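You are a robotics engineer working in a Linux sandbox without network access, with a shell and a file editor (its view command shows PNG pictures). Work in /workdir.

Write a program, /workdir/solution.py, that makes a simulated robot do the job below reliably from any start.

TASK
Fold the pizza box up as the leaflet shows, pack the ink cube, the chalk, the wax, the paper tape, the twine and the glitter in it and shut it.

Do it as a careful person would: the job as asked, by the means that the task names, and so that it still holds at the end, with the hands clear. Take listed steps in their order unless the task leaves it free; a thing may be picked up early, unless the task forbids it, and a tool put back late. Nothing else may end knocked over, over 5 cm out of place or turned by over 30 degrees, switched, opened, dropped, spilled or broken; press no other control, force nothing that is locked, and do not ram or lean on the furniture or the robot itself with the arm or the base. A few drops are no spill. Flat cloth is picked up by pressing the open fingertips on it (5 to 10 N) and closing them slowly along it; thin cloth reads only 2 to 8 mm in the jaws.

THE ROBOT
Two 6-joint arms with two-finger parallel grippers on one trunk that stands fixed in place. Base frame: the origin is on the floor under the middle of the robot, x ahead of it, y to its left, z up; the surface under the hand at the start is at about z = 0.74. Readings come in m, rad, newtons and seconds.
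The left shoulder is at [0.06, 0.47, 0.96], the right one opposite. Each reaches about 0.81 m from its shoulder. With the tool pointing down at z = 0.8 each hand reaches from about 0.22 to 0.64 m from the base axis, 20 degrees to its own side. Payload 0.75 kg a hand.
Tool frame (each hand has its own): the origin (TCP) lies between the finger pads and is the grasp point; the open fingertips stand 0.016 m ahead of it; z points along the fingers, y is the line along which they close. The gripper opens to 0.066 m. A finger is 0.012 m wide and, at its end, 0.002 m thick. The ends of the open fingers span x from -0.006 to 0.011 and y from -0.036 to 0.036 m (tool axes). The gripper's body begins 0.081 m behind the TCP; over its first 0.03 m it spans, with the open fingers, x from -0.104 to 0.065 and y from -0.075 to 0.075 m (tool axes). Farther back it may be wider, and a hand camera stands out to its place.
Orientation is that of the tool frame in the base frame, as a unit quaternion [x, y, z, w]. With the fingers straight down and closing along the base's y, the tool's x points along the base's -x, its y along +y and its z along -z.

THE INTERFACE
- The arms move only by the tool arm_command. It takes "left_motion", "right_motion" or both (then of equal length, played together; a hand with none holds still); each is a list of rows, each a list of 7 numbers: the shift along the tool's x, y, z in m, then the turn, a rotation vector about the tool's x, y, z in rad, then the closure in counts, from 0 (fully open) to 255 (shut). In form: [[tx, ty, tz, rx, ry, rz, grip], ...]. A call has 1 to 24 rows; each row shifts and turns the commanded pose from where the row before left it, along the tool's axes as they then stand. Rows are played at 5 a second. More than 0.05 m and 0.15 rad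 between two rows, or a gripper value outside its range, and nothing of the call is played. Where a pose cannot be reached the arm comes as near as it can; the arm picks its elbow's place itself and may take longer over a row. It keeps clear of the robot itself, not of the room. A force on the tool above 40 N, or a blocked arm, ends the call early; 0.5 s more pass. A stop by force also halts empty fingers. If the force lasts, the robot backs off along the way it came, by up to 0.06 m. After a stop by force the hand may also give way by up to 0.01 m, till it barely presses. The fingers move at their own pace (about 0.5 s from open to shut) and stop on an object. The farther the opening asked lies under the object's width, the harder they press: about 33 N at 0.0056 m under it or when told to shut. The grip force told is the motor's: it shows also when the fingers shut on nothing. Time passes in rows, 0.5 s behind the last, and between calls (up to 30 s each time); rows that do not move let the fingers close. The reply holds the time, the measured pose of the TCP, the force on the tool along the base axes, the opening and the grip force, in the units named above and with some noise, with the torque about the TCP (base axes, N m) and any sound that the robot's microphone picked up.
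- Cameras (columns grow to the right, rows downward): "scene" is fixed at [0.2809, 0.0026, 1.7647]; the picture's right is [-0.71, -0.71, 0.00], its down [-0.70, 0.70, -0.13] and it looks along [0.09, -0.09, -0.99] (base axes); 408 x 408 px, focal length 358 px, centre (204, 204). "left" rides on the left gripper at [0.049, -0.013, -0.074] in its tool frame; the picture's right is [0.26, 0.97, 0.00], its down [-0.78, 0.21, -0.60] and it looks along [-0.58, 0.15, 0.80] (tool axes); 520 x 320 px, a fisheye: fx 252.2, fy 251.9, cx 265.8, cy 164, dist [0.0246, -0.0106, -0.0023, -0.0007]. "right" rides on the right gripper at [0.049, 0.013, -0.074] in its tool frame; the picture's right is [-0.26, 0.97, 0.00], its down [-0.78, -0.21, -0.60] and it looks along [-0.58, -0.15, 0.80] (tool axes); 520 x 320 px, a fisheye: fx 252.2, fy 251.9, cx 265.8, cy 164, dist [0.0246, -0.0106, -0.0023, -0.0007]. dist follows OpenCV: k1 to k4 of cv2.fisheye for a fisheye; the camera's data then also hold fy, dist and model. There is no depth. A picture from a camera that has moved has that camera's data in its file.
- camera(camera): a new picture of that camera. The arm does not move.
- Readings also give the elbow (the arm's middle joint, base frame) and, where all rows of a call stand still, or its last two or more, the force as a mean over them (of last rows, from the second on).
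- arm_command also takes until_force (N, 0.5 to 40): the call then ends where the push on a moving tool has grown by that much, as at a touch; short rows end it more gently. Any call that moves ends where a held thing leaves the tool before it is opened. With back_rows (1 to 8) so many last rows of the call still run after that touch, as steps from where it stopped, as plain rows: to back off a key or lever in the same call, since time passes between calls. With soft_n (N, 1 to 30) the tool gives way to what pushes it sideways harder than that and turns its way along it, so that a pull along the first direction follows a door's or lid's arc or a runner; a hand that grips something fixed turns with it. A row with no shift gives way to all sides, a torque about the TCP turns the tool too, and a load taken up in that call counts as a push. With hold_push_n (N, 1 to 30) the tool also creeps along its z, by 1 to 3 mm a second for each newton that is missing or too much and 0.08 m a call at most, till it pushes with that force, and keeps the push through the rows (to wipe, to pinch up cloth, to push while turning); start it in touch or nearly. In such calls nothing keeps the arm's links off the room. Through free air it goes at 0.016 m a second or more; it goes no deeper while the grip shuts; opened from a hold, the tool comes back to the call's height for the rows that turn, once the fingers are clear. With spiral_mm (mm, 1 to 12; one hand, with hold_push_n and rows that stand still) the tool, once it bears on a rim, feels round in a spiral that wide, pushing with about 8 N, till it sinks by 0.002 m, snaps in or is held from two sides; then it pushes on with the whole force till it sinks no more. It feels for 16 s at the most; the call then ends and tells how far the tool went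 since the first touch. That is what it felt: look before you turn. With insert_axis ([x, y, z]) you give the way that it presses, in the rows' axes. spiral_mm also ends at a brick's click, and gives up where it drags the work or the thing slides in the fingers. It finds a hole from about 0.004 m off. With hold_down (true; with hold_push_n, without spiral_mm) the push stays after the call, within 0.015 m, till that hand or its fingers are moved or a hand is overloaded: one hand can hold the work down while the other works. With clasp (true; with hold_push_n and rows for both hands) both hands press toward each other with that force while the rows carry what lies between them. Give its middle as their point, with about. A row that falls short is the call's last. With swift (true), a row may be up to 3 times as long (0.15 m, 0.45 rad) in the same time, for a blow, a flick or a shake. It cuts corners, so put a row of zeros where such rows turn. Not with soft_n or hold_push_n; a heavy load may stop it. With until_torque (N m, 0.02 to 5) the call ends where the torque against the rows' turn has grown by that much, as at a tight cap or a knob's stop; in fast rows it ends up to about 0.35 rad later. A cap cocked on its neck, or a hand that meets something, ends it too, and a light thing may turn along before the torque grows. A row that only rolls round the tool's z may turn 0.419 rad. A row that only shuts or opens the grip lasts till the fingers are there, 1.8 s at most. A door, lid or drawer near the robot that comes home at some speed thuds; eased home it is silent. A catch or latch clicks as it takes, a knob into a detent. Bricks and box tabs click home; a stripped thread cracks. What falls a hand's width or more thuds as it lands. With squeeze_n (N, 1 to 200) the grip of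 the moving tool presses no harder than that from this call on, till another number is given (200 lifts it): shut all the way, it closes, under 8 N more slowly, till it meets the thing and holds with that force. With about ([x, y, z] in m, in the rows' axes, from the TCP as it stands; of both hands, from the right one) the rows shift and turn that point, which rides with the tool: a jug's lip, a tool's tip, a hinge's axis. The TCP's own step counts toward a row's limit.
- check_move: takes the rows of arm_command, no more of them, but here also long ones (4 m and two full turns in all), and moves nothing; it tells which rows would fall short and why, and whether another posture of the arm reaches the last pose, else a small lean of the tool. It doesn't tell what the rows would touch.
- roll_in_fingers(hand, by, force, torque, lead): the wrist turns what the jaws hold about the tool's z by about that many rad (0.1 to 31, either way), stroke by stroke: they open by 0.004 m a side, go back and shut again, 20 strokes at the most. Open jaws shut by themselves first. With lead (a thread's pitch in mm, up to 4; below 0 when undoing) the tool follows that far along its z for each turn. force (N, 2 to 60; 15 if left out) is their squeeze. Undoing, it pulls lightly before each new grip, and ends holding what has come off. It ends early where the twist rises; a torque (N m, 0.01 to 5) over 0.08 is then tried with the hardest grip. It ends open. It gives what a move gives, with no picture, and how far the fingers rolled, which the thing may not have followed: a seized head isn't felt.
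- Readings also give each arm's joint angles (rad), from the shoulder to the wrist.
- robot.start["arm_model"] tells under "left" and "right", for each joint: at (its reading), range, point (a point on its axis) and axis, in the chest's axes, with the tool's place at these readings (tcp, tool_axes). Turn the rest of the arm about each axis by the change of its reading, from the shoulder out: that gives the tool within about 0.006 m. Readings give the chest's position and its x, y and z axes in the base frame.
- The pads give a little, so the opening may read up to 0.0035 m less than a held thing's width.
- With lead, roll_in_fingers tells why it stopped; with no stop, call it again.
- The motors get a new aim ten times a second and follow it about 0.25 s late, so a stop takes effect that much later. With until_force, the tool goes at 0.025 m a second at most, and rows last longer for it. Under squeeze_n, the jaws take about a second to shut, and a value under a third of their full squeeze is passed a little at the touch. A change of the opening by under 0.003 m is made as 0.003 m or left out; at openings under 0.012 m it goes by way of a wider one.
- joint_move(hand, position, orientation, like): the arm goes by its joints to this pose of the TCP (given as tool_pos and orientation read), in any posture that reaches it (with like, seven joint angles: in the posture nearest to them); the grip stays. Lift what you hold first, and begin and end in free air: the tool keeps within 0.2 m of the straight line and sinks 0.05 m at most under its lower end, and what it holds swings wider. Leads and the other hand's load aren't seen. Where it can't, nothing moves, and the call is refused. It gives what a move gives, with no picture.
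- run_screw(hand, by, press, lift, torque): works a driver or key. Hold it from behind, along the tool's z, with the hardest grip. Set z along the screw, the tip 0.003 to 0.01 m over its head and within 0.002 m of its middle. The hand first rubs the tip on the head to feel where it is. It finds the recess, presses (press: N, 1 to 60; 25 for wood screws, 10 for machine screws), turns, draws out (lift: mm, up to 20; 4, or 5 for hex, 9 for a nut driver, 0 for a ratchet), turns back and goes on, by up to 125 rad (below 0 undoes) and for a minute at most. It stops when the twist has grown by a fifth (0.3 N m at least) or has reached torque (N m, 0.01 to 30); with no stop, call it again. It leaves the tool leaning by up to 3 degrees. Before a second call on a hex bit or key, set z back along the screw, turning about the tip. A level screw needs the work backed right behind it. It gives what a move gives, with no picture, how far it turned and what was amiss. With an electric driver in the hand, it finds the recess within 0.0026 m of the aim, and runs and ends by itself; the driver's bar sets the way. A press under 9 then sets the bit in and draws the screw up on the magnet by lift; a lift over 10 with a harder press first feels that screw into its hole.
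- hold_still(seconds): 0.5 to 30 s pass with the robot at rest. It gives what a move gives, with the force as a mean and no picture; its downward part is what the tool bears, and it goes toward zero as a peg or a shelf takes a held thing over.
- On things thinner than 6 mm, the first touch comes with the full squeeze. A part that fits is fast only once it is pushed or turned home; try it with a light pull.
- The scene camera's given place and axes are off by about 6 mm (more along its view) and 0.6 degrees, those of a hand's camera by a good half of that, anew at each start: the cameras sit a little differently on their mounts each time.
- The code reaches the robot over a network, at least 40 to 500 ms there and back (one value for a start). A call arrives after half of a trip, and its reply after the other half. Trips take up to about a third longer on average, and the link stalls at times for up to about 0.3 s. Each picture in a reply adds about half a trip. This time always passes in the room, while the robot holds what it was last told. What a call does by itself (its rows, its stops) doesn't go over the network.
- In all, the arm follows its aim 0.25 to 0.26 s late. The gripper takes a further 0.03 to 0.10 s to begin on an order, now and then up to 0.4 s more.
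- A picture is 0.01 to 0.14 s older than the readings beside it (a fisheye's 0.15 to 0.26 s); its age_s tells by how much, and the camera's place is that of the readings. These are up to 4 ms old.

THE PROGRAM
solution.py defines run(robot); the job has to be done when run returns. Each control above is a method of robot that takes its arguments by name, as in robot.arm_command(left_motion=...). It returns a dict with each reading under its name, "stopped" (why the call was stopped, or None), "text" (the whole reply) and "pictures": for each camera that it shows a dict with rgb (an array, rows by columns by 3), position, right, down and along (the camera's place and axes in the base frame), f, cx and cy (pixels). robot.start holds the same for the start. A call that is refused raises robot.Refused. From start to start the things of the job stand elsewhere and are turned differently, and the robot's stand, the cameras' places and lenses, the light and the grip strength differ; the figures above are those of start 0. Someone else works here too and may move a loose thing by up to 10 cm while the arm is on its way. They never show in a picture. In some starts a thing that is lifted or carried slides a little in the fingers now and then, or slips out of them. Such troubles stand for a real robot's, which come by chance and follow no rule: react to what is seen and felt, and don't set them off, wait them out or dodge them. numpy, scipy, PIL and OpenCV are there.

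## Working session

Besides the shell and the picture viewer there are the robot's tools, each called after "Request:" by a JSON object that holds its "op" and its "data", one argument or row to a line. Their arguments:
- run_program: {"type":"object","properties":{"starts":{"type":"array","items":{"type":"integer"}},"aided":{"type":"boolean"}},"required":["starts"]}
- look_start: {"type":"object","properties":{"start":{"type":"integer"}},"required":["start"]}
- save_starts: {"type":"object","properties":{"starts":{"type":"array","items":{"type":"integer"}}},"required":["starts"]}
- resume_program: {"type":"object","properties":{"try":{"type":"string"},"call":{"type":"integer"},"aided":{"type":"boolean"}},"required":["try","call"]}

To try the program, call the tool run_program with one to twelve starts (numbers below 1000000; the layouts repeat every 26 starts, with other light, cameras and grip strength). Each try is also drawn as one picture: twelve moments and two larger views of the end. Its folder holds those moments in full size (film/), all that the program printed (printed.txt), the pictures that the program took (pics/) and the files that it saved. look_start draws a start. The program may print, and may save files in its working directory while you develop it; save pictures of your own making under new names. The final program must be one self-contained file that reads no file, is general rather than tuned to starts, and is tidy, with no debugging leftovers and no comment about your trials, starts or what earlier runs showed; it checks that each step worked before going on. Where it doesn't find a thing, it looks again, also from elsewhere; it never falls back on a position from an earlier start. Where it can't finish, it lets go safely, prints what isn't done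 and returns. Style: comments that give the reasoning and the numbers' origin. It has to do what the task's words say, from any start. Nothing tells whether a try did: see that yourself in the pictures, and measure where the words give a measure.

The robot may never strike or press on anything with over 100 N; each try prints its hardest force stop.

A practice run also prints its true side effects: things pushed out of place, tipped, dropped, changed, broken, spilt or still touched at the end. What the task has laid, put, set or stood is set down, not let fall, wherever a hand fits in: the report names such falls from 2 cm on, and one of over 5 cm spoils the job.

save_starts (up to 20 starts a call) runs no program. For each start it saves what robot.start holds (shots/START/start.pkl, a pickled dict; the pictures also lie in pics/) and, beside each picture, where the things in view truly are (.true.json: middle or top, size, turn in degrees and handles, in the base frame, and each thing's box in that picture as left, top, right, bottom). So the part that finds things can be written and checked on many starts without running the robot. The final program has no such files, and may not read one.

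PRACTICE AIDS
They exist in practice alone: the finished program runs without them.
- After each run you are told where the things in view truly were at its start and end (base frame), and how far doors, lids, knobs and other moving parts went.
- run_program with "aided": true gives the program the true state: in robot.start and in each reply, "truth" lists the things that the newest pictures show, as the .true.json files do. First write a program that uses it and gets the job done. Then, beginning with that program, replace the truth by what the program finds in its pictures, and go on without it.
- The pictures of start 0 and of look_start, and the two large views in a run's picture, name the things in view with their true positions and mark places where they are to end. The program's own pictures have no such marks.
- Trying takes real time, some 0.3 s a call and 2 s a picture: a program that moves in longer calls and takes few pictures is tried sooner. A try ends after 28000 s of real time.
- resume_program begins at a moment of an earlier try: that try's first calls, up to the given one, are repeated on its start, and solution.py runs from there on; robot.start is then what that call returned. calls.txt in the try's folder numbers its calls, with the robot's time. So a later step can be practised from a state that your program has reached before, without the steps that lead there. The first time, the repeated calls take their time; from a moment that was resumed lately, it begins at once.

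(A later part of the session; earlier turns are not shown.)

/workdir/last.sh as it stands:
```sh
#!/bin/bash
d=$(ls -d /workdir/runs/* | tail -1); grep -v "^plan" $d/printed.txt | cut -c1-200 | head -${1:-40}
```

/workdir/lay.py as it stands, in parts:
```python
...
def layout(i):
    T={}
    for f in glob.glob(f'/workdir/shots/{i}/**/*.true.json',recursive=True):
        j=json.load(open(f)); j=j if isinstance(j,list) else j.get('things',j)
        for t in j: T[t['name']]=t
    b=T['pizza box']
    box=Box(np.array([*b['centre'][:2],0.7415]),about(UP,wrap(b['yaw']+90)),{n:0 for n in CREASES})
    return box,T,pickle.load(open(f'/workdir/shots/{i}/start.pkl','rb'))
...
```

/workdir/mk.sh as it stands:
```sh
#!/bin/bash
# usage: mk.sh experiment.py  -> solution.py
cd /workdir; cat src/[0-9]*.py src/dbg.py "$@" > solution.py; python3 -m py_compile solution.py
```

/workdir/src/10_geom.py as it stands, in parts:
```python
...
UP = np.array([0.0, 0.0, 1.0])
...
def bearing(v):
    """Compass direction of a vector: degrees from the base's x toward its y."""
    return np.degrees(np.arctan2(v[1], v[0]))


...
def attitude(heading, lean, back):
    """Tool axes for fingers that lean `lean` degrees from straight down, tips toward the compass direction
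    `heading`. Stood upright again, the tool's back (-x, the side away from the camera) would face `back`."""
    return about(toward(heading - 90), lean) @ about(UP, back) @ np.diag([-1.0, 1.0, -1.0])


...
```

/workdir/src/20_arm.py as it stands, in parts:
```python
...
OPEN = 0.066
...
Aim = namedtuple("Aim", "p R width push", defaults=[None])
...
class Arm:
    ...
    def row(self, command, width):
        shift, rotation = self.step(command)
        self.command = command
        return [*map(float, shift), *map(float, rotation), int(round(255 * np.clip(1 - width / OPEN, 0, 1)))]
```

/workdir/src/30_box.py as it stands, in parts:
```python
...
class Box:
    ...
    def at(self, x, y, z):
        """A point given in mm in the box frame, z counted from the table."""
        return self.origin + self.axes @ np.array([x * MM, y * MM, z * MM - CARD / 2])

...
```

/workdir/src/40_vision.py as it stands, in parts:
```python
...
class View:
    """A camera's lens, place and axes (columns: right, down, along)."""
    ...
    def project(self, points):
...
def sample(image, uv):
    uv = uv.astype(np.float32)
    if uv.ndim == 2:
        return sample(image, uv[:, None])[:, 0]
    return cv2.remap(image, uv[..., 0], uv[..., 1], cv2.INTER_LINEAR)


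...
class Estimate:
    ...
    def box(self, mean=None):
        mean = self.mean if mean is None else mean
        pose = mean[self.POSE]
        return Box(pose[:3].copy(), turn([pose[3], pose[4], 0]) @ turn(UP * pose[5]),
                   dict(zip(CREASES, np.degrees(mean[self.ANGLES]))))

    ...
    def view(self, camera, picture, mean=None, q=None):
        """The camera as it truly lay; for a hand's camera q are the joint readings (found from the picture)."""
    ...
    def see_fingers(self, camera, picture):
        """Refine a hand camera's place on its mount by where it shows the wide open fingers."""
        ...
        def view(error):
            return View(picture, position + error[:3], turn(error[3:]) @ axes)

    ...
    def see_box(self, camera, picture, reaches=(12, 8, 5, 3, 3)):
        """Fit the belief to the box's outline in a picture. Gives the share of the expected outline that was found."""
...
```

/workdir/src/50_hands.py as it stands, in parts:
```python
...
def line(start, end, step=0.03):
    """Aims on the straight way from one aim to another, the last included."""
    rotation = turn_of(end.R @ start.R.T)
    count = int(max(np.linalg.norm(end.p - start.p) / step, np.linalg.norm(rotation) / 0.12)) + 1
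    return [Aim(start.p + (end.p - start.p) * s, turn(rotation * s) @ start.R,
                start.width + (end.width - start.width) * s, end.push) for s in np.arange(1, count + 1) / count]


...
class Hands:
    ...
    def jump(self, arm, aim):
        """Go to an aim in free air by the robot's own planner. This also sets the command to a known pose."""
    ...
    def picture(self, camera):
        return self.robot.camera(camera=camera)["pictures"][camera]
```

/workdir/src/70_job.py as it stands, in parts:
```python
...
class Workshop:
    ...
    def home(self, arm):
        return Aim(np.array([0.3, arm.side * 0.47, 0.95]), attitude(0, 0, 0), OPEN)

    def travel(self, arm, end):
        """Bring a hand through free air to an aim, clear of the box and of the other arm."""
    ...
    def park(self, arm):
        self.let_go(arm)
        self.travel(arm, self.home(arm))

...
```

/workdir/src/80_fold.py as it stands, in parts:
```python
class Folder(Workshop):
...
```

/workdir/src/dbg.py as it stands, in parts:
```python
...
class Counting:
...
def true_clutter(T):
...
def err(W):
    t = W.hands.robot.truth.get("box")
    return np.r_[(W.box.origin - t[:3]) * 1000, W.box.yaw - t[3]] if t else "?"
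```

Request:
{"op": "resume_program", "data": {
  "try": "061_start0",
  "call": 267,
  "aided": true
}}

```text
start 0: the program ran to its end; ended at 902 s after 108 calls; force stops 0; side effects: none; picture: runs/071_start0/film.png
truly, at the start (base frame, m): pizza box middle [0.36, -0.014, 0.741], turned -94.0 degrees; ink cube middle [0.562, 0.249, 0.757], turned 103.0 degrees; pizza box inside top [0.361, -0.014, 0.743], turned -94.0 degrees; chalk middle [0.491, 0.226, 0.757], turned 108.0 degrees; wax middle [0.42, 0.203, 0.757], turned 113.0 degrees; paper tape middle [0.436, -0.245, 0.757], turned 116.0 degrees; twine middle [0.372, -0.283, 0.757], turned 121.0 degrees; glitter middle [0.307, -0.321, 0.757], turned 126.0 degrees; pizza box right side middle [0.353, -0.12, 0.741], turned to 0.0 degrees (shut 90.0, open 0.0); pizza box right back ear middle [0.441, -0.125, 0.741], turned to 0.0 degrees (shut 90.0, open 0.0); second narrow board middle [0.372, -0.283, 0.744], turned 121.0 degrees; pizza box right front ear middle [0.263, -0.114, 0.741], turned to 0.0 degrees (shut 90.0, open 0.0); pizza box right lid wing middle [0.528, -0.121, 0.741], turned to 0.0 degrees (shut 90.0, open 0.0); pizza box back wall middle [0.448, -0.02, 0.741], turned to -0.0 degrees (shut 90.0, open 0.0); pizza box left side middle [0.366, 0.092, 0.741], turned to 0.0 degrees (shut 90.0, open 0.0); pizza box left front ear middle [0.277, 0.097, 0.741], turned to 0.0 degrees (shut 90.0, open 0.0)
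truly, at the end (base frame, m): pizza box middle [0.298, -0.017, 0.741], turned -93.0 degrees; ink cube middle [0.562, 0.249, 0.757], turned 103.0 degrees; pizza box inside top [0.3, -0.018, 0.743], turned -93.0 degrees; chalk middle [0.491, 0.226, 0.757], turned 108.0 degrees; paper tape middle [0.436, -0.245, 0.757], turned 116.0 degrees; twine middle [0.372, -0.283, 0.757], turned 121.0 degrees; glitter middle [0.307, -0.321, 0.757], turned 126.0 degrees; pizza box back wall middle [0.368, -0.021, 0.761], turned to 87.0 degrees (shut 90.0, open 0.0); pizza box wall top middle [0.232, -0.014, 0.78], turned to 91.1 degrees (shut 90.0, open 0.0); pizza box lid middle [0.305, -0.018, 0.777], turned to 95.9 degrees (shut 90.0, open 0.0); pizza box right back ear middle [0.361, -0.085, 0.761], turned to 89.3 degrees (shut 90.0, open 0.0); pizza box inner wall middle [0.236, -0.014, 0.761], turned to 87.9 degrees (shut 90.0, open 0.0); pizza box front wall middle [0.229, -0.014, 0.761], turned to 89.2 degrees (shut 90.0, open 0.0); pizza box lid flap middle [0.241, -0.014, 0.759], turned to 83.4 degrees (shut 90.0, open 0.0); pizza box left side middle [0.303, 0.069, 0.761], turned to 90.9 degrees (shut 90.0, open 0.0); pizza box right lid wing middle [0.299, -0.099, 0.763], turned to 92.1 degrees (shut 90.0, open 0.0)
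truly, parts that move: pizza box right side turns from 90 (shut) to 0 (open) degrees: 0 at the start, 0 to 89.3 on the way, 89 at the end; pizza box right back ear turns from 90 (shut) to 0 (open) degrees: 0 at the start, 0 to 90.1 on the way, 89.3 at the end; pizza box right front ear turns from 90 (shut) to 0 (open) degrees: 0 at the start, 0 to 0 on the way, 0 at the end; pizza box right lid wing turns from 90 (shut) to 0 (open) degrees: 0 at the start, 0 to 93.5 on the way, 92.1 at the end; pizza box back wall turns from 90 (shut) to 0 (open) degrees: -0 at the start, -0.3 to 90.6 on the way, 87 at the end; pizza box left side turns from 90 (shut) to 0 (open) degrees: 0 at the start, 0 to 91 on the way, 90.9 at the end; pizza box left front ear turns from 90 (shut) to 0 (open) degrees: 0 at the start, 0 to 89.5 on the way, 89.5 at the end; pizza box lid turns from 90 (shut) to 0 (open) degrees: 0.1 at the start, -0.1 to 96 on the way, 95.9 at the end
.   0.5] [-10.9   3.9  -0. ] [ 3.   2.1 -1.1] | T: front=89 top=91 inner=88 back=90 lid=74 flap=65 be+=90 be-=90 [313. -16.  -6.   0.]
[357] tuck [70.   0.   4.   0.5] [-7.   3.1 -0.7] [ 1.5  1.8 -0.2] | T: front=89 top=91 inner=88 back=90 lid=74 flap=84 be+=90 be-=90 [313. -16.  -6.   0.]
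[358] tuck [70.   0.   8.   0.5] [-4.8  2.9 -1.7] [-0.6  5.  -0.1] | T: front=89 top=91 inner=88 back=91 lid=73 flap=100 be+=90 be-=90 [313. -14.  -5.   0.]
[359] tuck [75.  0.  8.  1.] [-4.   2.2 -1.1] [-0.3  5.9  0.1] | T: front=89 top=91 inner=88 back=90 lid=78 flap=100 be+=90 be-=90 [313. -14.  -4.   0.]
[360] tuck [81.   0.   8.   1.5] [-4.4  1.2 -1.9] [-1.7  6.6  0.3] | T: front=89 top=91 inner=88 back=91 lid=84 flap=100 be+=90 be-=90 [313. -14.  -4.   0.]
[361] tuck [81.  0.  3.  2.] [-4.  -0.2 -2.9] [-0.6  4.2  0.8] | T: front=89 top=91 inner=88 back=90 lid=86 flap=98 be+=90 be-=90 [313. -15.  -3.   0.]
[362] tuck [81.  8.  0.  2.] [ 0.9 -2.3 -2.6] [-1.5  2.   0.8] | T: front=89 top=91 inner=88 back=88 lid=87 flap=91 be+=89 be-=89 [311. -16.  -3.   0.]
[363] let flap go [-2.6 -2.3 -4. ] | T: front=89 top=91 inner=88 back=86 lid=88 flap=89 be+=89 be-=89 [300. -15.  -3.   0.]
[364] press 85 3 [-2.9 -2.9 -5.1] [-0.2 -1.3  4.6] | T: front=89 top=91 inner=88 back=87 lid=92 flap=86 be+=89 be-=89 [299. -16.  -3.   0.]
[365] press 90 4 [-2.  -2.8 -2.5] [ 0.7 -1.6 13. ] | T: front=89 top=91 inner=88 back=87 lid=96 flap=83 be+=89 be-=89 [299. -16.  -3.   0.]
[366] press 90 7 [-2.1 -3.1 -2.9] [-0.3 -0.7 16.8] | T: front=89 top=91 inner=88 back=87 lid=96 flap=83 be+=89 be-=89 [299. -16.  -3.   0.]
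[367] press 90 10 [-1.7 -3.2 -3.2] [ 2.9  3.2 21.9] | T: front=89 top=91 inner=88 back=87 lid=96 flap=83 be+=89 be-=89 [299. -16.  -3.   0.]
[368] backstop off | T: front=89 top=91 inner=88 back=87 lid=96 flap=83 side+=91 wing-=92 [299. -16.  -3.   0.]
[369] up 3.0 | T: front=89 top=91 inner=88 back=87 lid=96 flap=83 side+=91 wing-=92 [298. -17.  -3.   0.]
[370] up 10.0 | T: front=89 top=91 inner=88 back=87 lid=96 flap=83 side+=91 wing-=92 [298. -17.  -3.   0.]
[371] up 20.0 | T: front=89 top=91 inner=88 back=87 lid=96 flap=83 side+=91 wing-=92 [298. -17.  -3.   0.]
[372] up 80.0 | T: front=89 top=91 inner=88 back=87 lid=96 flap=83 be+=89 be-=89 [298. -17.  -3.   0.]
[373] rest | T: front=89 top=91 inner=88 back=87 lid=96 flap=83 side+=91 be+=89 be-=89 [298. -17.  -3.   0.]
[375] rest | T: front=89 top=91 inner=88 back=87 lid=96 flap=83 side+=91 be+=89 be-=89 [298. -17.  -3.   0.]
```

```bash
cd /workdir; ./last.sh 36 | sed 's/front=89 top=91 inner=88//; s/be+=.. //; s/be-=.. //'
```

```text
[-1.   0.8 -0.5 -0.2]
[-3.5 -1.5 -0.5 -0. ]
[280] edge 2.8 24.9 [30.4  6.5  1.8] [-14.5   3.2  25.4] | T: wing+=96 side-=89 wing-=94 [297. -17.  -9.   0.]
[297] set 7.8 [-4.4 -0.3 -0.5  0.6] | T: flap=7 wing+=96 side-=89 wing-=94 [295. -13. -13.   0.]
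[299] flap flap asked 80.0 got 75.1 25.3 | T: flap=74 wing+=96 side-=89 wing-=94 [295. -12. -13.   0.]
[300] flap flap asked 100.0 got 113.0 23.7 | T: flap=110 wing+=96 side-=89 wing-=94 [295. -12. -13.   0.]
[305] rest 66.9 [-5.1 -0.4 -0.5  0.2] | T: flap=63 wing+=96 side-=89 wing-=94 [295. -12. -13.   0.]
[324] back 21.5 [ 0.2 -2.1 -2.8] [13.8 12.8 -7.7] | T:  back=20 lid=3 side+=89 wing-=90 [321. -17.  -6.   0.]
[325] back 46.0 [ 1.4 -3.2 -1.9] [11.  12.7 -7.8] | T:  back=45 lid=3 side+=89 wing-=91 [320. -17.  -6.   0.]
[326] back 70.5 [ 5.6 -4.3 -1. ] [ 9.8  9.5 -8. ] | T:  back=67 lid=3 side+=89 wing-=92 [320. -17.  -6.   0.]
[327] back 95.0 [ 7.3 -5.2  2.4] [4.7 1.1 2.8] | T:  lid=3 side+=89 side-=89 wing-=92 [320. -17.  -7.   0.]
[331] rest | T:  back=43 side+=89 wing-=92 [320. -17.  -6.   0.]
checkpoint back call 334
0.4220607951977612 {'station': 0, 'sideways': 30, 'flip': -1} 0.0999785450753336 [-30.4  65.9  40. ]
[339] before 42.6 0.7 | T:  flap=63 side+=90 wing+=96 [320. -17.  -7.   0.]
[342] lid [90  0] [-4.8  1.5 -1.2] [11.1 10.8 -4. ] | T:  lid=6 flap=63 side+=91 wing+=96 [320. -18.  -7.   0.]
[343] lid [90 25] [-1.6 -2.3 -0.5] [2.2 1.6 2.1] | T:  lid=26 flap=63 side+=91 wing+=96 [320. -18.  -7.   0.]
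[344] lid [90 45] [-2.5 -2.8 -1.9] [ 0.9 -0.4  4.4] | T:  lid=47 flap=63 side+=91 wing+=96 [319. -18.  -7.   0.]
[346] lowered [-1.9 -2.4 -1.3] | T:  lid=69 flap=63 side+=91 wing+=96 wing-=92 [314. -16.  -7.   0.]
0.6614173228346457 [-0.4 -1.4  0.5 -0.5] 69.54311745100101 61.74312497391857
[348] jig | T:  lid=70 flap=63 side+=91 side-=89 wing-=92 [313. -16.  -7.   0.]
backstop 0.2843719500451889 [79.8  0.  26. ]
[352] stop [ 2.3  1.7 -2.6] | T:  back=91 lid=70 flap=63 [312. -16.  -7.   0.]
checkpoint lowered call 352
[353] rest | T:  back=91 lid=69 flap=63 [312. -16.  -7.   0.]
[354] tuck [70. 16.  0.  1.] [-4.4  1.1 -0.6] [ 1.9  1.4 -2.2] | T:  back=91 lid=71 flap=63 [312. -16.  -7.   0.]
[355] tuck [70.  8.  0.  1.] [-6.   1.2 -0.2] [ 1.9  1.3 -1.6] | T:  back=91 lid=72 flap=63 [312. -16.  -7.   0.]
[356] tuck [70.   0.   0.   0.5] [-10.9   3.9  -0. ] [ 3.   2.1 -1.1] | T:  back=90 lid=74 flap=65 [313. -16.  -6.   0.]
[357] tuck [70.   0.   4.   0.5] [-7.   3.1 -0.7] [ 1.5  1.8 -0.2] | T:  back=90 lid=74 flap=84 [313. -16.  -6.   0.]
[358] tuck [70.   0.   8.   0.5] [-4.8  2.9 -1.7] [-0.6  5.  -0.1] | T:  back=91 lid=73 flap=100 [313. -14.  -5.   0.]
[359] tuck [75.  0.  8.  1.] [-4.   2.2 -1.1] [-0.3  5.9  0.1] | T:  back=90 lid=78 flap=100 [313. -14.  -4.   0.]
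[360] tuck [81.   0.   8.   1.5] [-4.4  1.2 -1.9] [-1.7  6.6  0.3] | T:  back=91 lid=84 flap=100 [313. -14.  -4.   0.]
[361] tuck [81.  0.  3.  2.] [-4.  -0.2 -2.9] [-0.6  4.2  0.8] | T:  back=90 lid=86 flap=98 [313. -15.  -3.   0.]
[362] tuck [81.  8.  0.  2.] [ 0.9 -2.3 -2.6] [-1.5  2.   0.8] | T:  back=88 lid=87 flap=91 [311. -16.  -3.   0.]
[363] let flap go [-2.6 -2.3 -4. ] | T:  back=86 lid=88 flap=89 [300. -15.  -3.   0.]
[364] press 85 3 [-2.9 -2.9 -5.1] [-0.2 -1.3  4.6] | T:  back=87 lid=92 flap=86 [299. -16.  -3.   0.]
```

```bash
cd /workdir && cat > ex/d1.py <<'E'
import time
def run(robot):
    robot = Counting(robot); t0 = time.time()
    W = Folder(robot); H, E = W.hands, W.estimate
    for arm in (H.left, H.right): H.jump(arm, W.home(arm))
    H.picture("scene")
    T = {t["name"]: t for t in robot.all_truth}
    W.clutter = true_clutter(T)
    tb = robot.truth["box"]
    E.mean[E.POSE] = [tb[0], tb[1], 0.7415, 0, 0, np.radians(tb[3])]
    for arm, trio in ((H.left, ("ink cube", "chalk", "wax")), (H.right, ("paper tape", "twine", "glitter"))):
        s = arm.side
        for (x, y, z), hd, lean, back in (((20, 80, 130), -s * 60, 25, -s * 60), ((-20, 90, 90), -s * 90, 35, s*0), ((90, 60, 110), -s * 50, 20, -s * 150), ((-60, 30, 70), -s * 60, 15, -s*20)):
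            try:
                W.travel(arm, Aim(W.box.at(x, s * y, z), attitude(hd, lean, back), OPEN))
            except (Failed, robot.Refused) as e:
                print("skip", e); continue
            pic = H.picture(arm.name); E.see_fingers(arm.name, pic)
            share = E.see_box(arm.name, pic, (30, 20, 12, 8, 5, 3, 3))
            print(robot.n, share, err(W))
        for n in trio:
            p = np.array(T[n]["centre"]); away = bearing(p - arm.chain.shoulder)
            lean = 0 if np.linalg.norm((p - arm.chain.shoulder)[:2]) < 0.56 else 20
            try:
                W.travel(arm, Aim(p + UP * 0.06, attitude(away, lean, away), OPEN))
            except (Failed, robot.Refused) as e:
                print("skip", e); continue
            pic = H.picture(arm.name); E.see_fingers(arm.name, pic)
            v = E.view(arm.name, pic)
            pickle.dump((n, arm.name, v.position, v.axes, T), open(f"item{robot.n:04d}.pkl", "wb"))
        W.park(arm)
    print("began", t0 % 10000, "ended", time.time() % 10000)
E
./mk.sh ex/d1.py
```

```text
(no output)
```

Request:
{"op": "run_program", "data": {
  "starts": [2,7,16,23],
  "aided": true
}}

```text
start 2: the program ran to its end; ended at 85 s after 37 calls; force stops 0; side effects: none; picture: runs/072_start2/film.png
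truly, at the start (base frame, m): pizza box middle [0.355, 0.036, 0.741], turned -97.0 degrees; ink cube middle [0.404, 0.263, 0.757], turned -72.0 degrees; pizza box inside top [0.356, 0.036, 0.743], turned -97.0 degrees; chalk middle [0.473, 0.292, 0.757], turned -67.0 degrees; wax middle [0.542, 0.321, 0.757], turned -62.0 degrees; paper tape middle [0.369, -0.174, 0.757], turned -164.0 degrees; twine middle [0.396, -0.244, 0.757], turned -159.0 degrees; glitter middle [0.424, -0.314, 0.757], turned -154.0 degrees; pizza box left side middle [0.368, 0.141, 0.741], turned to 0.0 degrees (shut 90.0, open 0.0); pizza box right side middle [0.341, -0.07, 0.741], turned to 0.0 degrees (shut 90.0, open 0.0); pizza box left back ear middle [0.455, 0.13, 0.741], turned to 0.0 degrees (shut 90.0, open 0.0); pizza box right front ear middle [0.252, -0.058, 0.741], turned to 0.0 degrees (shut 90.0, open 0.0); pizza box left front ear middle [0.279, 0.152, 0.741], turned to 0.0 degrees (shut 90.0, open 0.0); pizza box right back ear middle [0.429, -0.08, 0.741], turned to 0.0 degrees (shut 90.0, open 0.0); second narrow board middle [0.396, -0.244, 0.744], turned -159.0 degrees; first narrow board middle [0.473, 0.292, 0.744], turned -67.0 degrees
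truly, at the end (base frame, m): pizza box middle [0.355, 0.036, 0.741], turned -97.0 degrees; ink cube middle [0.404, 0.263, 0.757], turned -72.0 degrees; pizza box inside top [0.356, 0.036, 0.743], turned -97.0 degrees; chalk middle [0.473, 0.292, 0.757], turned -67.0 degrees; wax middle [0.542, 0.321, 0.757], turned -62.0 degrees; paper tape middle [0.369, -0.174, 0.757], turned -164.0 degrees; twine middle [0.396, -0.244, 0.757], turned -159.0 degrees; glitter middle [0.424, -0.314, 0.757], turned -154.0 degrees; second narrow board middle [0.396, -0.244, 0.744], turned -159.0 degrees; first narrow board middle [0.473, 0.292, 0.744], turned -67.0 degrees; pizza box left front ear middle [0.279, 0.152, 0.741], turned to 0.0 degrees (shut 90.0, open 0.0); pizza box left side middle [0.368, 0.141, 0.741], turned to 0.0 degrees (shut 90.0, open 0.0); pizza box left back ear middle [0.455, 0.13, 0.741], turned to 0.0 degrees (shut 90.0, open 0.0)
truly, parts that move: pizza box left side turns from 90 (shut) to 0 (open) degrees: 0 at the start, 0 to 0 on the way, 0 at the end; pizza box right side turns from 90 (shut) to 0 (open) degrees: 0 at the start, 0 to 0 on the way, 0 at the end; pizza box left back ear turns from 90 (shut) to 0 (open) degrees: 0 at the start, 0 to 0 on the way, 0 at the end; pizza box right front ear turns from 90 (shut) to 0 (open) degrees: 0 at the start, 0 to 0 on the way, 0 at the end; pizza box left front ear turns from 90 (shut) to 0 (open) degrees: 0 at the start, 0 to 0 on the way, 0 at the end; pizza box right back ear turns from 90 (shut) to 0 (open) degrees: 0 at the start, 0 to 0 on the way, 0 at the end; pizza box front wall turns from 90 (shut) to 0 (open) degrees: -0 at the start, -0 to -0 on the way, -0 at the end; pizza box back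 wall turns from 90 (shut) to 0 (open) degrees: -0 at the start, -0 to -0 on the way, -0 at the end
5 0.8385650224215246 [ 0.5 -4.   0.5  1.9]
7 0.726890756302521 [-4.4 -3.2  0.6 -0.5]
10 0.7256317689530686 [-4.9 -2.4  0.6 -0.4]
13 0.7245283018867924 [-5.4 -2.6  0.7 -0.4]
22 0.851528384279476 [2.5 2.1 0.7 0.7]
24 0.7541666666666667 [0.5 1.5 0.8 0.3]
27 0.7169117647058824 [-0.5  0.8  0.8  0.2]
30 0.6666666666666666 [-0.9  0.7  0.7  0.2]
began 7507.780335664749 ended 7565.322558641434

start 7: the program ran to its end; ended at 77 s after 37 calls; force stops 0; side effects: none; picture: runs/072_start7/film.png
truly, at the start (base frame, m): pizza box middle [0.312, -0.066, 0.741], turned -53.0 degrees; ink cube middle [0.336, 0.292, 0.757], turned 167.0 degrees; pizza box inside top [0.313, -0.065, 0.743], turned -53.0 degrees; chalk middle [0.326, 0.217, 0.757], turned 172.0 degrees; wax middle [0.316, 0.143, 0.757], turned 177.0 degrees; paper tape middle [0.32, -0.401, 0.757], turned -37.0 degrees; twine middle [0.36, -0.337, 0.757], turned -32.0 degrees; glitter middle [0.4, -0.274, 0.757], turned -27.0 degrees; pizza box right side middle [0.376, -0.151, 0.741], turned to 0.0 degrees (shut 90.0, open 0.0); pizza box right front ear middle [0.304, -0.204, 0.741], turned to 0.0 degrees (shut 90.0, open 0.0); second narrow board middle [0.36, -0.337, 0.744], turned -32.0 degrees; pizza box right back ear middle [0.446, -0.098, 0.741], turned to 0.0 degrees (shut 90.0, open 0.0); pizza box front wall middle [0.241, -0.119, 0.741], turned to -0.0 degrees (shut 90.0, open 0.0); pizza box wall top middle [0.223, -0.133, 0.741], turned to -0.0 degrees (shut 90.0, open 0.0); pizza box inner wall middle [0.205, -0.146, 0.741], turned to 0.0 degrees (shut 90.0, open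 0.0); pizza box back wall middle [0.383, -0.012, 0.741], turned to -0.0 degrees (shut 90.0, open 0.0)
truly, at the end (base frame, m): pizza box middle [0.312, -0.066, 0.741], turned -53.0 degrees; ink cube middle [0.336, 0.292, 0.757], turned 167.0 degrees; pizza box inside top [0.313, -0.065, 0.743], turned -53.0 degrees; chalk middle [0.326, 0.217, 0.757], turned 172.0 degrees; wax middle [0.316, 0.143, 0.757], turned 177.0 degrees; paper tape middle [0.32, -0.401, 0.757], turned -37.0 degrees; twine middle [0.36, -0.337, 0.757], turned -32.0 degrees; glitter middle [0.4, -0.274, 0.757], turned -27.0 degrees; second narrow board middle [0.36, -0.337, 0.744], turned -32.0 degrees; first narrow board middle [0.326, 0.217, 0.744], turned 172.0 degrees; pizza box right front ear middle [0.304, -0.204, 0.741], turned to 0.0 degrees (shut 90.0, open 0.0); pizza box right side middle [0.376, -0.151, 0.741], turned to 0.0 degrees (shut 90.0, open 0.0); pizza box inner wall middle [0.205, -0.146, 0.741], turned to 0.0 degrees (shut 90.0, open 0.0); pizza box left lid wing middle [0.394, 0.116, 0.741], turned to 0.0 degrees (shut 90.0, open 0.0); pizza box wall top middle [0.223, -0.133, 0.741], turned to -0.0 degrees (shut 90.0, open 0.0); pizza box front wall middle [0.241, -0.119, 0.741], turned to -0.0 degrees (shut 90.0, open 0.0)
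truly, parts that move: pizza box right side turns from 90 (shut) to 0 (open) degrees: 0 at the start, 0 to 0 on the way, 0 at the end; pizza box right front ear turns from 90 (shut) to 0 (open) degrees: 0 at the start, 0 to 0 on the way, 0 at the end; pizza box right back ear turns from 90 (shut) to 0 (open) degrees: 0 at the start, 0 to 0 on the way, 0 at the end; pizza box front wall turns from 90 (shut) to 0 (open) degrees: -0 at the start, -0 to -0 on the way, -0 at the end; pizza box wall top turns from 90 (shut) to 0 (open) degrees: -0 at the start, -0 to -0 on the way, -0 at the end; pizza box inner wall turns from 90 (shut) to 0 (open) degrees: 0 at the start, 0 to 0 on the way, 0 at the end; pizza box back wall turns from 90 (shut) to 0 (open) degrees: -0 at the start, -0 to -0 on the way, -0 at the end; pizza box left lid wing turns from 90 (shut) to 0 (open) degrees: 0 at the start, 0 to 0 on the way, 0 at the end
5 0.7054263565891473 [-5.3  7.7  0.5 -3. ]
7 0.6542056074766355 [ 2.9 12.4  0.5  1.1]
10 0.6694214876033058 [ 2.4 12.2  0.4  1.4]
13 0.6813186813186813 [ 2.9 11.9  0.3  1.5]
22 0.85 [-5.3  7.   0.2  0.5]
24 0.7319148936170212 [-4.2  6.5 -0.   0.6]
27 0.7004048582995951 [-5.   5.4 -0.2  0.6]
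30 0.6680327868852459 [-5.5  5.  -0.3  0.5]
began 7506.636914730072 ended 7562.664861679077

start 16: the program ran to its end; ended at 67 s after 33 calls; force stops 0; side effects: none; picture: runs/072_start16/film.png
truly, at the start (base frame, m): pizza box middle [0.397, -0.113, 0.741], turned -122.0 degrees; ink cube middle [0.595, 0.163, 0.757], turned 91.0 degrees; pizza box inside top [0.398, -0.114, 0.743], turned -122.0 degrees; chalk middle [0.521, 0.156, 0.757], turned 96.0 degrees; wax middle [0.446, 0.148, 0.757], turned 101.0 degrees; paper tape middle [0.315, -0.325, 0.757], turned -149.0 degrees; twine middle [0.358, -0.386, 0.757], turned -144.0 degrees; glitter middle [0.402, -0.447, 0.757], turned -139.0 degrees; pizza box left front ear middle [0.377, 0.025, 0.741], turned to 0.0 degrees (shut 90.0, open 0.0); pizza box right lid wing middle [0.493, -0.288, 0.741], turned to 0.0 degrees (shut 90.0, open 0.0); pizza box right back ear middle [0.415, -0.249, 0.741], turned to 0.0 degrees (shut 90.0, open 0.0); pizza box wall top middle [0.302, -0.053, 0.741], turned to -0.0 degrees (shut 90.0, open 0.0); pizza box inner wall middle [0.283, -0.041, 0.741], turned to 0.0 degrees (shut 90.0, open 0.0); pizza box front wall middle [0.321, -0.065, 0.741], turned to -0.0 degrees (shut 90.0, open 0.0); pizza box left side middle [0.453, -0.023, 0.741], turned to 0.0 degrees (shut 90.0, open 0.0); second narrow board middle [0.358, -0.386, 0.744], turned -144.0 degrees
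truly, at the end (base frame, m): pizza box middle [0.397, -0.113, 0.741], turned -122.0 degrees; ink cube middle [0.595, 0.163, 0.757], turned 91.0 degrees; pizza box inside top [0.398, -0.114, 0.743], turned -122.0 degrees; chalk middle [0.521, 0.156, 0.757], turned 96.0 degrees; wax middle [0.446, 0.148, 0.757], turned 101.0 degrees; paper tape middle [0.315, -0.325, 0.757], turned -149.0 degrees; twine middle [0.358, -0.386, 0.757], turned -144.0 degrees; glitter middle [0.402, -0.447, 0.757], turned -139.0 degrees; second narrow board middle [0.358, -0.386, 0.744], turned -144.0 degrees; pizza box right back ear middle [0.415, -0.249, 0.741], turned to 0.0 degrees (shut 90.0, open 0.0); pizza box right lid wing middle [0.493, -0.288, 0.741], turned to 0.0 degrees (shut 90.0, open 0.0); pizza box right side middle [0.34, -0.203, 0.741], turned to 0.0 degrees (shut 90.0, open 0.0); pizza box right front ear middle [0.264, -0.154, 0.741], turned to 0.0 degrees (shut 90.0, open 0.0); pizza box back wall middle [0.472, -0.16, 0.741], turned to -0.0 degrees (shut 90.0, open 0.0); pizza box lid middle [0.542, -0.205, 0.741], turned to 0.0 degrees (shut 90.0, open 0.0); pizza box lid flap middle [0.609, -0.247, 0.741], turned to 0.0 degrees (shut 90.0, open 0.0)
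truly, parts that move: pizza box left front ear turns from 90 (shut) to 0 (open) degrees: 0 at the start, 0 to 0 on the way, 0 at the end; pizza box right lid wing turns from 90 (shut) to 0 (open) degrees: 0 at the start, 0 to 0 on the way, 0 at the end; pizza box right back ear turns from 90 (shut) to 0 (open) degrees: 0 at the start, 0 to 0 on the way, 0 at the end; pizza box wall top turns from 90 (shut) to 0 (open) degrees: -0 at the start, -0 to -0 on the way, -0 at the end; pizza box inner wall turns from 90 (shut) to 0 (open) degrees: 0 at the start, 0 to 0 on the way, 0 at the end; pizza box front wall turns from 90 (shut) to 0 (open) degrees: -0 at the start, -0 to -0 on the way, -0 at the end; pizza box left side turns from 90 (shut) to 0 (open) degrees: 0 at the start, 0 to 0 on the way, 0 at the end; pizza box lid turns from 90 (shut) to 0 (open) degrees: 0 at the start, 0 to 0 on the way, 0 at the end
5 0.8308457711442786 [ 6.7  9.9  0.5 -2.2]
7 0.7155172413793104 [9.9 8.3 0.7 0.2]
skip no free way for the left hand
9 0.5596707818930041 [9.8 8.6 0.7 0.4]
18 0.788135593220339 [-1.9  1.8  0.5 -0.8]
20 0.65625 [-2.   1.9  0.7 -0.8]
23 0.7364016736401674 [-2.9  1.5  0.5 -0.9]
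26 0.6384615384615384 [-3.2  0.   0.4 -0.8]
began 7510.462364912033 ended 7557.708762407303

start 23: the program ran to its end; ended at 63 s after 32 calls; force stops 0; side effects: none; picture: runs/072_start23/film.png
truly, at the start (base frame, m): pizza box middle [0.365, -0.168, 0.741], turned -73.0 degrees; ink cube middle [0.388, 0.154, 0.757], turned -88.0 degrees; pizza box inside top [0.367, -0.167, 0.743], turned -73.0 degrees; chalk middle [0.463, 0.163, 0.757], turned -83.0 degrees; wax middle [0.537, 0.172, 0.757], turned -78.0 degrees; paper tape middle [0.55, -0.351, 0.757], turned 100.0 degrees; twine middle [0.478, -0.371, 0.757], turned 105.0 degrees; glitter middle [0.406, -0.39, 0.757], turned 110.0 degrees; pizza box left back ear middle [0.417, -0.04, 0.741], turned to 0.0 degrees (shut 90.0, open 0.0); first narrow board middle [0.463, 0.163, 0.744], turned -83.0 degrees; pizza box left side middle [0.333, -0.066, 0.741], turned to 0.0 degrees (shut 90.0, open 0.0); pizza box right front ear middle [0.311, -0.296, 0.741], turned to 0.0 degrees (shut 90.0, open 0.0); pizza box right side middle [0.397, -0.269, 0.741], turned to 0.0 degrees (shut 90.0, open 0.0); pizza box front wall middle [0.28, -0.194, 0.741], turned to -0.0 degrees (shut 90.0, open 0.0); pizza box left lid wing middle [0.503, -0.023, 0.741], turned to 0.0 degrees (shut 90.0, open 0.0); pizza box wall top middle [0.259, -0.201, 0.741], turned to -0.0 degrees (shut 90.0, open 0.0)
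truly, at the end (base frame, m): pizza box middle [0.365, -0.168, 0.741], turned -73.0 degrees; ink cube middle [0.388, 0.154, 0.757], turned -88.0 degrees; pizza box inside top [0.367, -0.167, 0.743], turned -73.0 degrees; chalk middle [0.463, 0.163, 0.757], turned -83.0 degrees; wax middle [0.537, 0.172, 0.757], turned -78.0 degrees; paper tape middle [0.55, -0.351, 0.757], turned 100.0 degrees; twine middle [0.478, -0.371, 0.757], turned 105.0 degrees; glitter middle [0.406, -0.39, 0.757], turned 110.0 degrees; pizza box right front ear middle [0.311, -0.296, 0.741], turned to 0.0 degrees (shut 90.0, open 0.0); second narrow board middle [0.478, -0.371, 0.744], turned 105.0 degrees; pizza box right side middle [0.397, -0.269, 0.741], turned to 0.0 degrees (shut 90.0, open 0.0); pizza box inner wall middle [0.237, -0.208, 0.741], turned to 0.0 degrees (shut 90.0, open 0.0); pizza box wall top middle [0.259, -0.201, 0.741], turned to -0.0 degrees (shut 90.0, open 0.0); pizza box front wall middle [0.28, -0.194, 0.741], turned to -0.0 degrees (shut 90.0, open 0.0); pizza box right back ear middle [0.481, -0.242, 0.741], turned to 0.0 degrees (shut 90.0, open 0.0); first narrow board middle [0.463, 0.163, 0.744], turned -83.0 degrees
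truly, parts that move: pizza box left back ear turns from 90 (shut) to 0 (open) degrees: 0 at the start, 0 to 0 on the way, 0 at the end; pizza box left side turns from 90 (shut) to 0 (open) degrees: 0 at the start, 0 to 0 on the way, 0 at the end; pizza box right front ear turns from 90 (shut) to 0 (open) degrees: 0 at the start, 0 to 0 on the way, 0 at the end; pizza box right side turns from 90 (shut) to 0 (open) degrees: 0 at the start, 0 to 0 on the way, 0 at the end; pizza box front wall turns from 90 (shut) to 0 (open) degrees: -0 at the start, -0 to -0 on the way, -0 at the end; pizza box left lid wing turns from 90 (shut) to 0 (open) degrees: 0 at the start, 0 to 0 on the way, 0 at the end; pizza box wall top turns from 90 (shut) to 0 (open) degrees: -0 at the start, -0 to -0 on the way, -0 at the end; pizza box inner wall turns from 90 (shut) to 0 (open) degrees: 0 at the start, 0 to 0 on the way, 0 at the end
6 0.4870689655172414 [ 2.  -0.6  0.5  0.1]
8 0.5165289256198347 [2.8 0.1 0.5 0.4]
skip no free way for the left hand
skip no free way for the left hand
17 0.8272727272727273 [ 2.4 -1.2  0.6  0.3]
19 0.7191489361702128 [ 1.7 -2.9  0.5  0.5]
22 0.7077464788732394 [ 1.8 -3.1  0.5  0.6]
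25 0.7027027027027027 [ 2.  -2.8  0.6  0.7]
began 7509.935112476349 ended 7556.2610285282135
```

```bash
cd /workdir; grep -h began runs/07[2-5]*/printed.txt; tail -n1 runs/07[2-5]*/calls.txt
```

```text
began 7510.462364912033 ended 7557.708762407303
began 7507.780335664749 ended 7565.322558641434
began 7509.935112476349 ended 7556.2610285282135
began 7506.636914730072 ended 7562.664861679077
==> runs/072_start16/calls.txt <==
33 66.5 s arm_command

==> runs/072_start2/calls.txt <==
37 85.1 s arm_command

==> runs/072_start23/calls.txt <==
32 62.4 s arm_command

==> runs/072_start7/calls.txt <==
37 77.0 s arm_command
```

```bash
cd /workdir && cat > t4.py <<'E'
import pickle,glob,cv2,numpy as np
from lay import *
rows=[]
for s in (2,7,16,23):
    d=f'runs/072_start{s}/'; row=[]
    sc=pickle.load(open(sorted(glob.glob(d+'cam*.pkl'))[0],'rb'))[1]
    top=[]
    for f in sorted(glob.glob(d+'item*.pkl')):
        n,arm,pos,ax,T=pickle.load(open(f,'rb'))
        pic=pickle.load(open(f.replace('item','cam'),'rb'))[1]
        u=View(pic,pos,ax).project(np.array(T[n]['centre']))
        c=cv2.getRectSubPix(pic['rgb'],(130,130),tuple(map(float,u)))[::-1,::-1,::-1]
        u=View(sc).project(np.array(T[n]['centre']))
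        c2=cv2.getRectSubPix(sc['rgb'],(40,40),tuple(map(float,u)))[...,::-1]
        row.append(np.hstack([cv2.resize(c,(160,160),interpolation=cv2.INTER_CUBIC),cv2.resize(c2,(100,160))[:0].reshape(160,0,3)]))
        top.append(cv2.resize(c2,(160,160),interpolation=cv2.INTER_CUBIC))
    rows+= [np.hstack(row),np.hstack(top)]
cv2.imwrite('v/m.png',np.vstack(rows))
E
python3 t4.py
```

```text
(no output)
```

View /workdir/v/m.png

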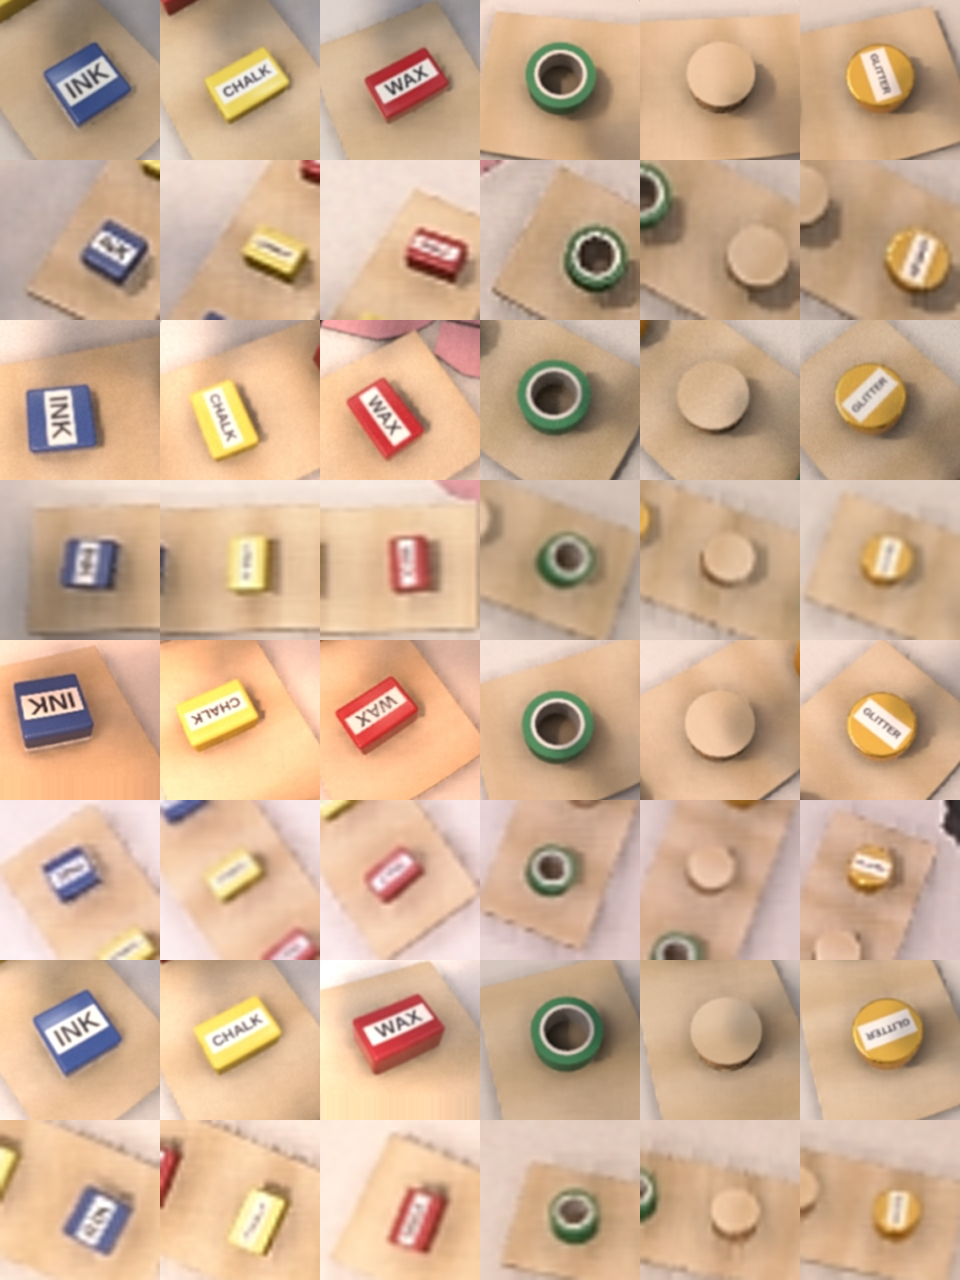

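```bash
cd /workdir && cat > t5.py <<'E'
from lay import *
def top(view,z,step=0.003):
    x=np.arange(0.95,0.1,-step); y=np.arange(0.62,-0.62,-step)
    P=np.stack(np.broadcast_arrays(x[:,None],y[None],z),-1)
    return sample(view.picture['rgb'],view.project(P))
ims=[]
for s in (2,7,16,23):
    sc=pickle.load(open(sorted(glob.glob(f'runs/072_start{s}/cam*.pkl'))[0],'rb'))[1]
    im=cv2.resize(top(View(sc),0.74)[...,::-1],None,fx=1.6,fy=1.6)
    for x in (0.2,0.6,0.7): cv2.line(im,(0,int((0.95-x)/0.003*1.6)),(30,int((0.95-x)/0.003*1.6)),(0,0,255))
    ims.append(im)
cv2.imwrite('v/m.png',np.vstack([np.hstack(ims[:2]),np.hstack(ims[2:])]))
for i in range(26):
    b,T,s=layout(i)
    print(i,[(n,t.get('centre'),t.get('size'),t.get('yaw')) for n,t in T.items() if 'leaf' in n], round(b.at(268,0,0)[0],3))
print(list(T))
E
python3 t5.py
```

```text
0 [] 0.627
1 [] 0.63
2 [] 0.621
3 [] 0.612
4 [] 0.639
5 [] 0.593
6 [] 0.553
7 [] 0.526
8 [] 0.592
9 [] 0.545
10 [] 0.597
11 [] 0.607
12 [] 0.626
13 [] 0.592
14 [] 0.613
15 [] 0.631
16 [] 0.624
17 [] 0.615
18 [] 0.627
19 [] 0.601
20 [] 0.574
21 [] 0.625
22 [] 0.602
23 [] 0.621
24 [] 0.608
25 [] 0.608
['pizza box', 'ink cube', 'pizza box inside', 'chalk', 'wax', 'paper tape', 'twine', 'glitter', 'pizza box left side', 'pizza box left back ear', 'second narrow board', 'pizza box right side', 'pizza box left front ear', 'pizza box right back ear', 'pizza box right front ear', 'pizza box back wall']
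```

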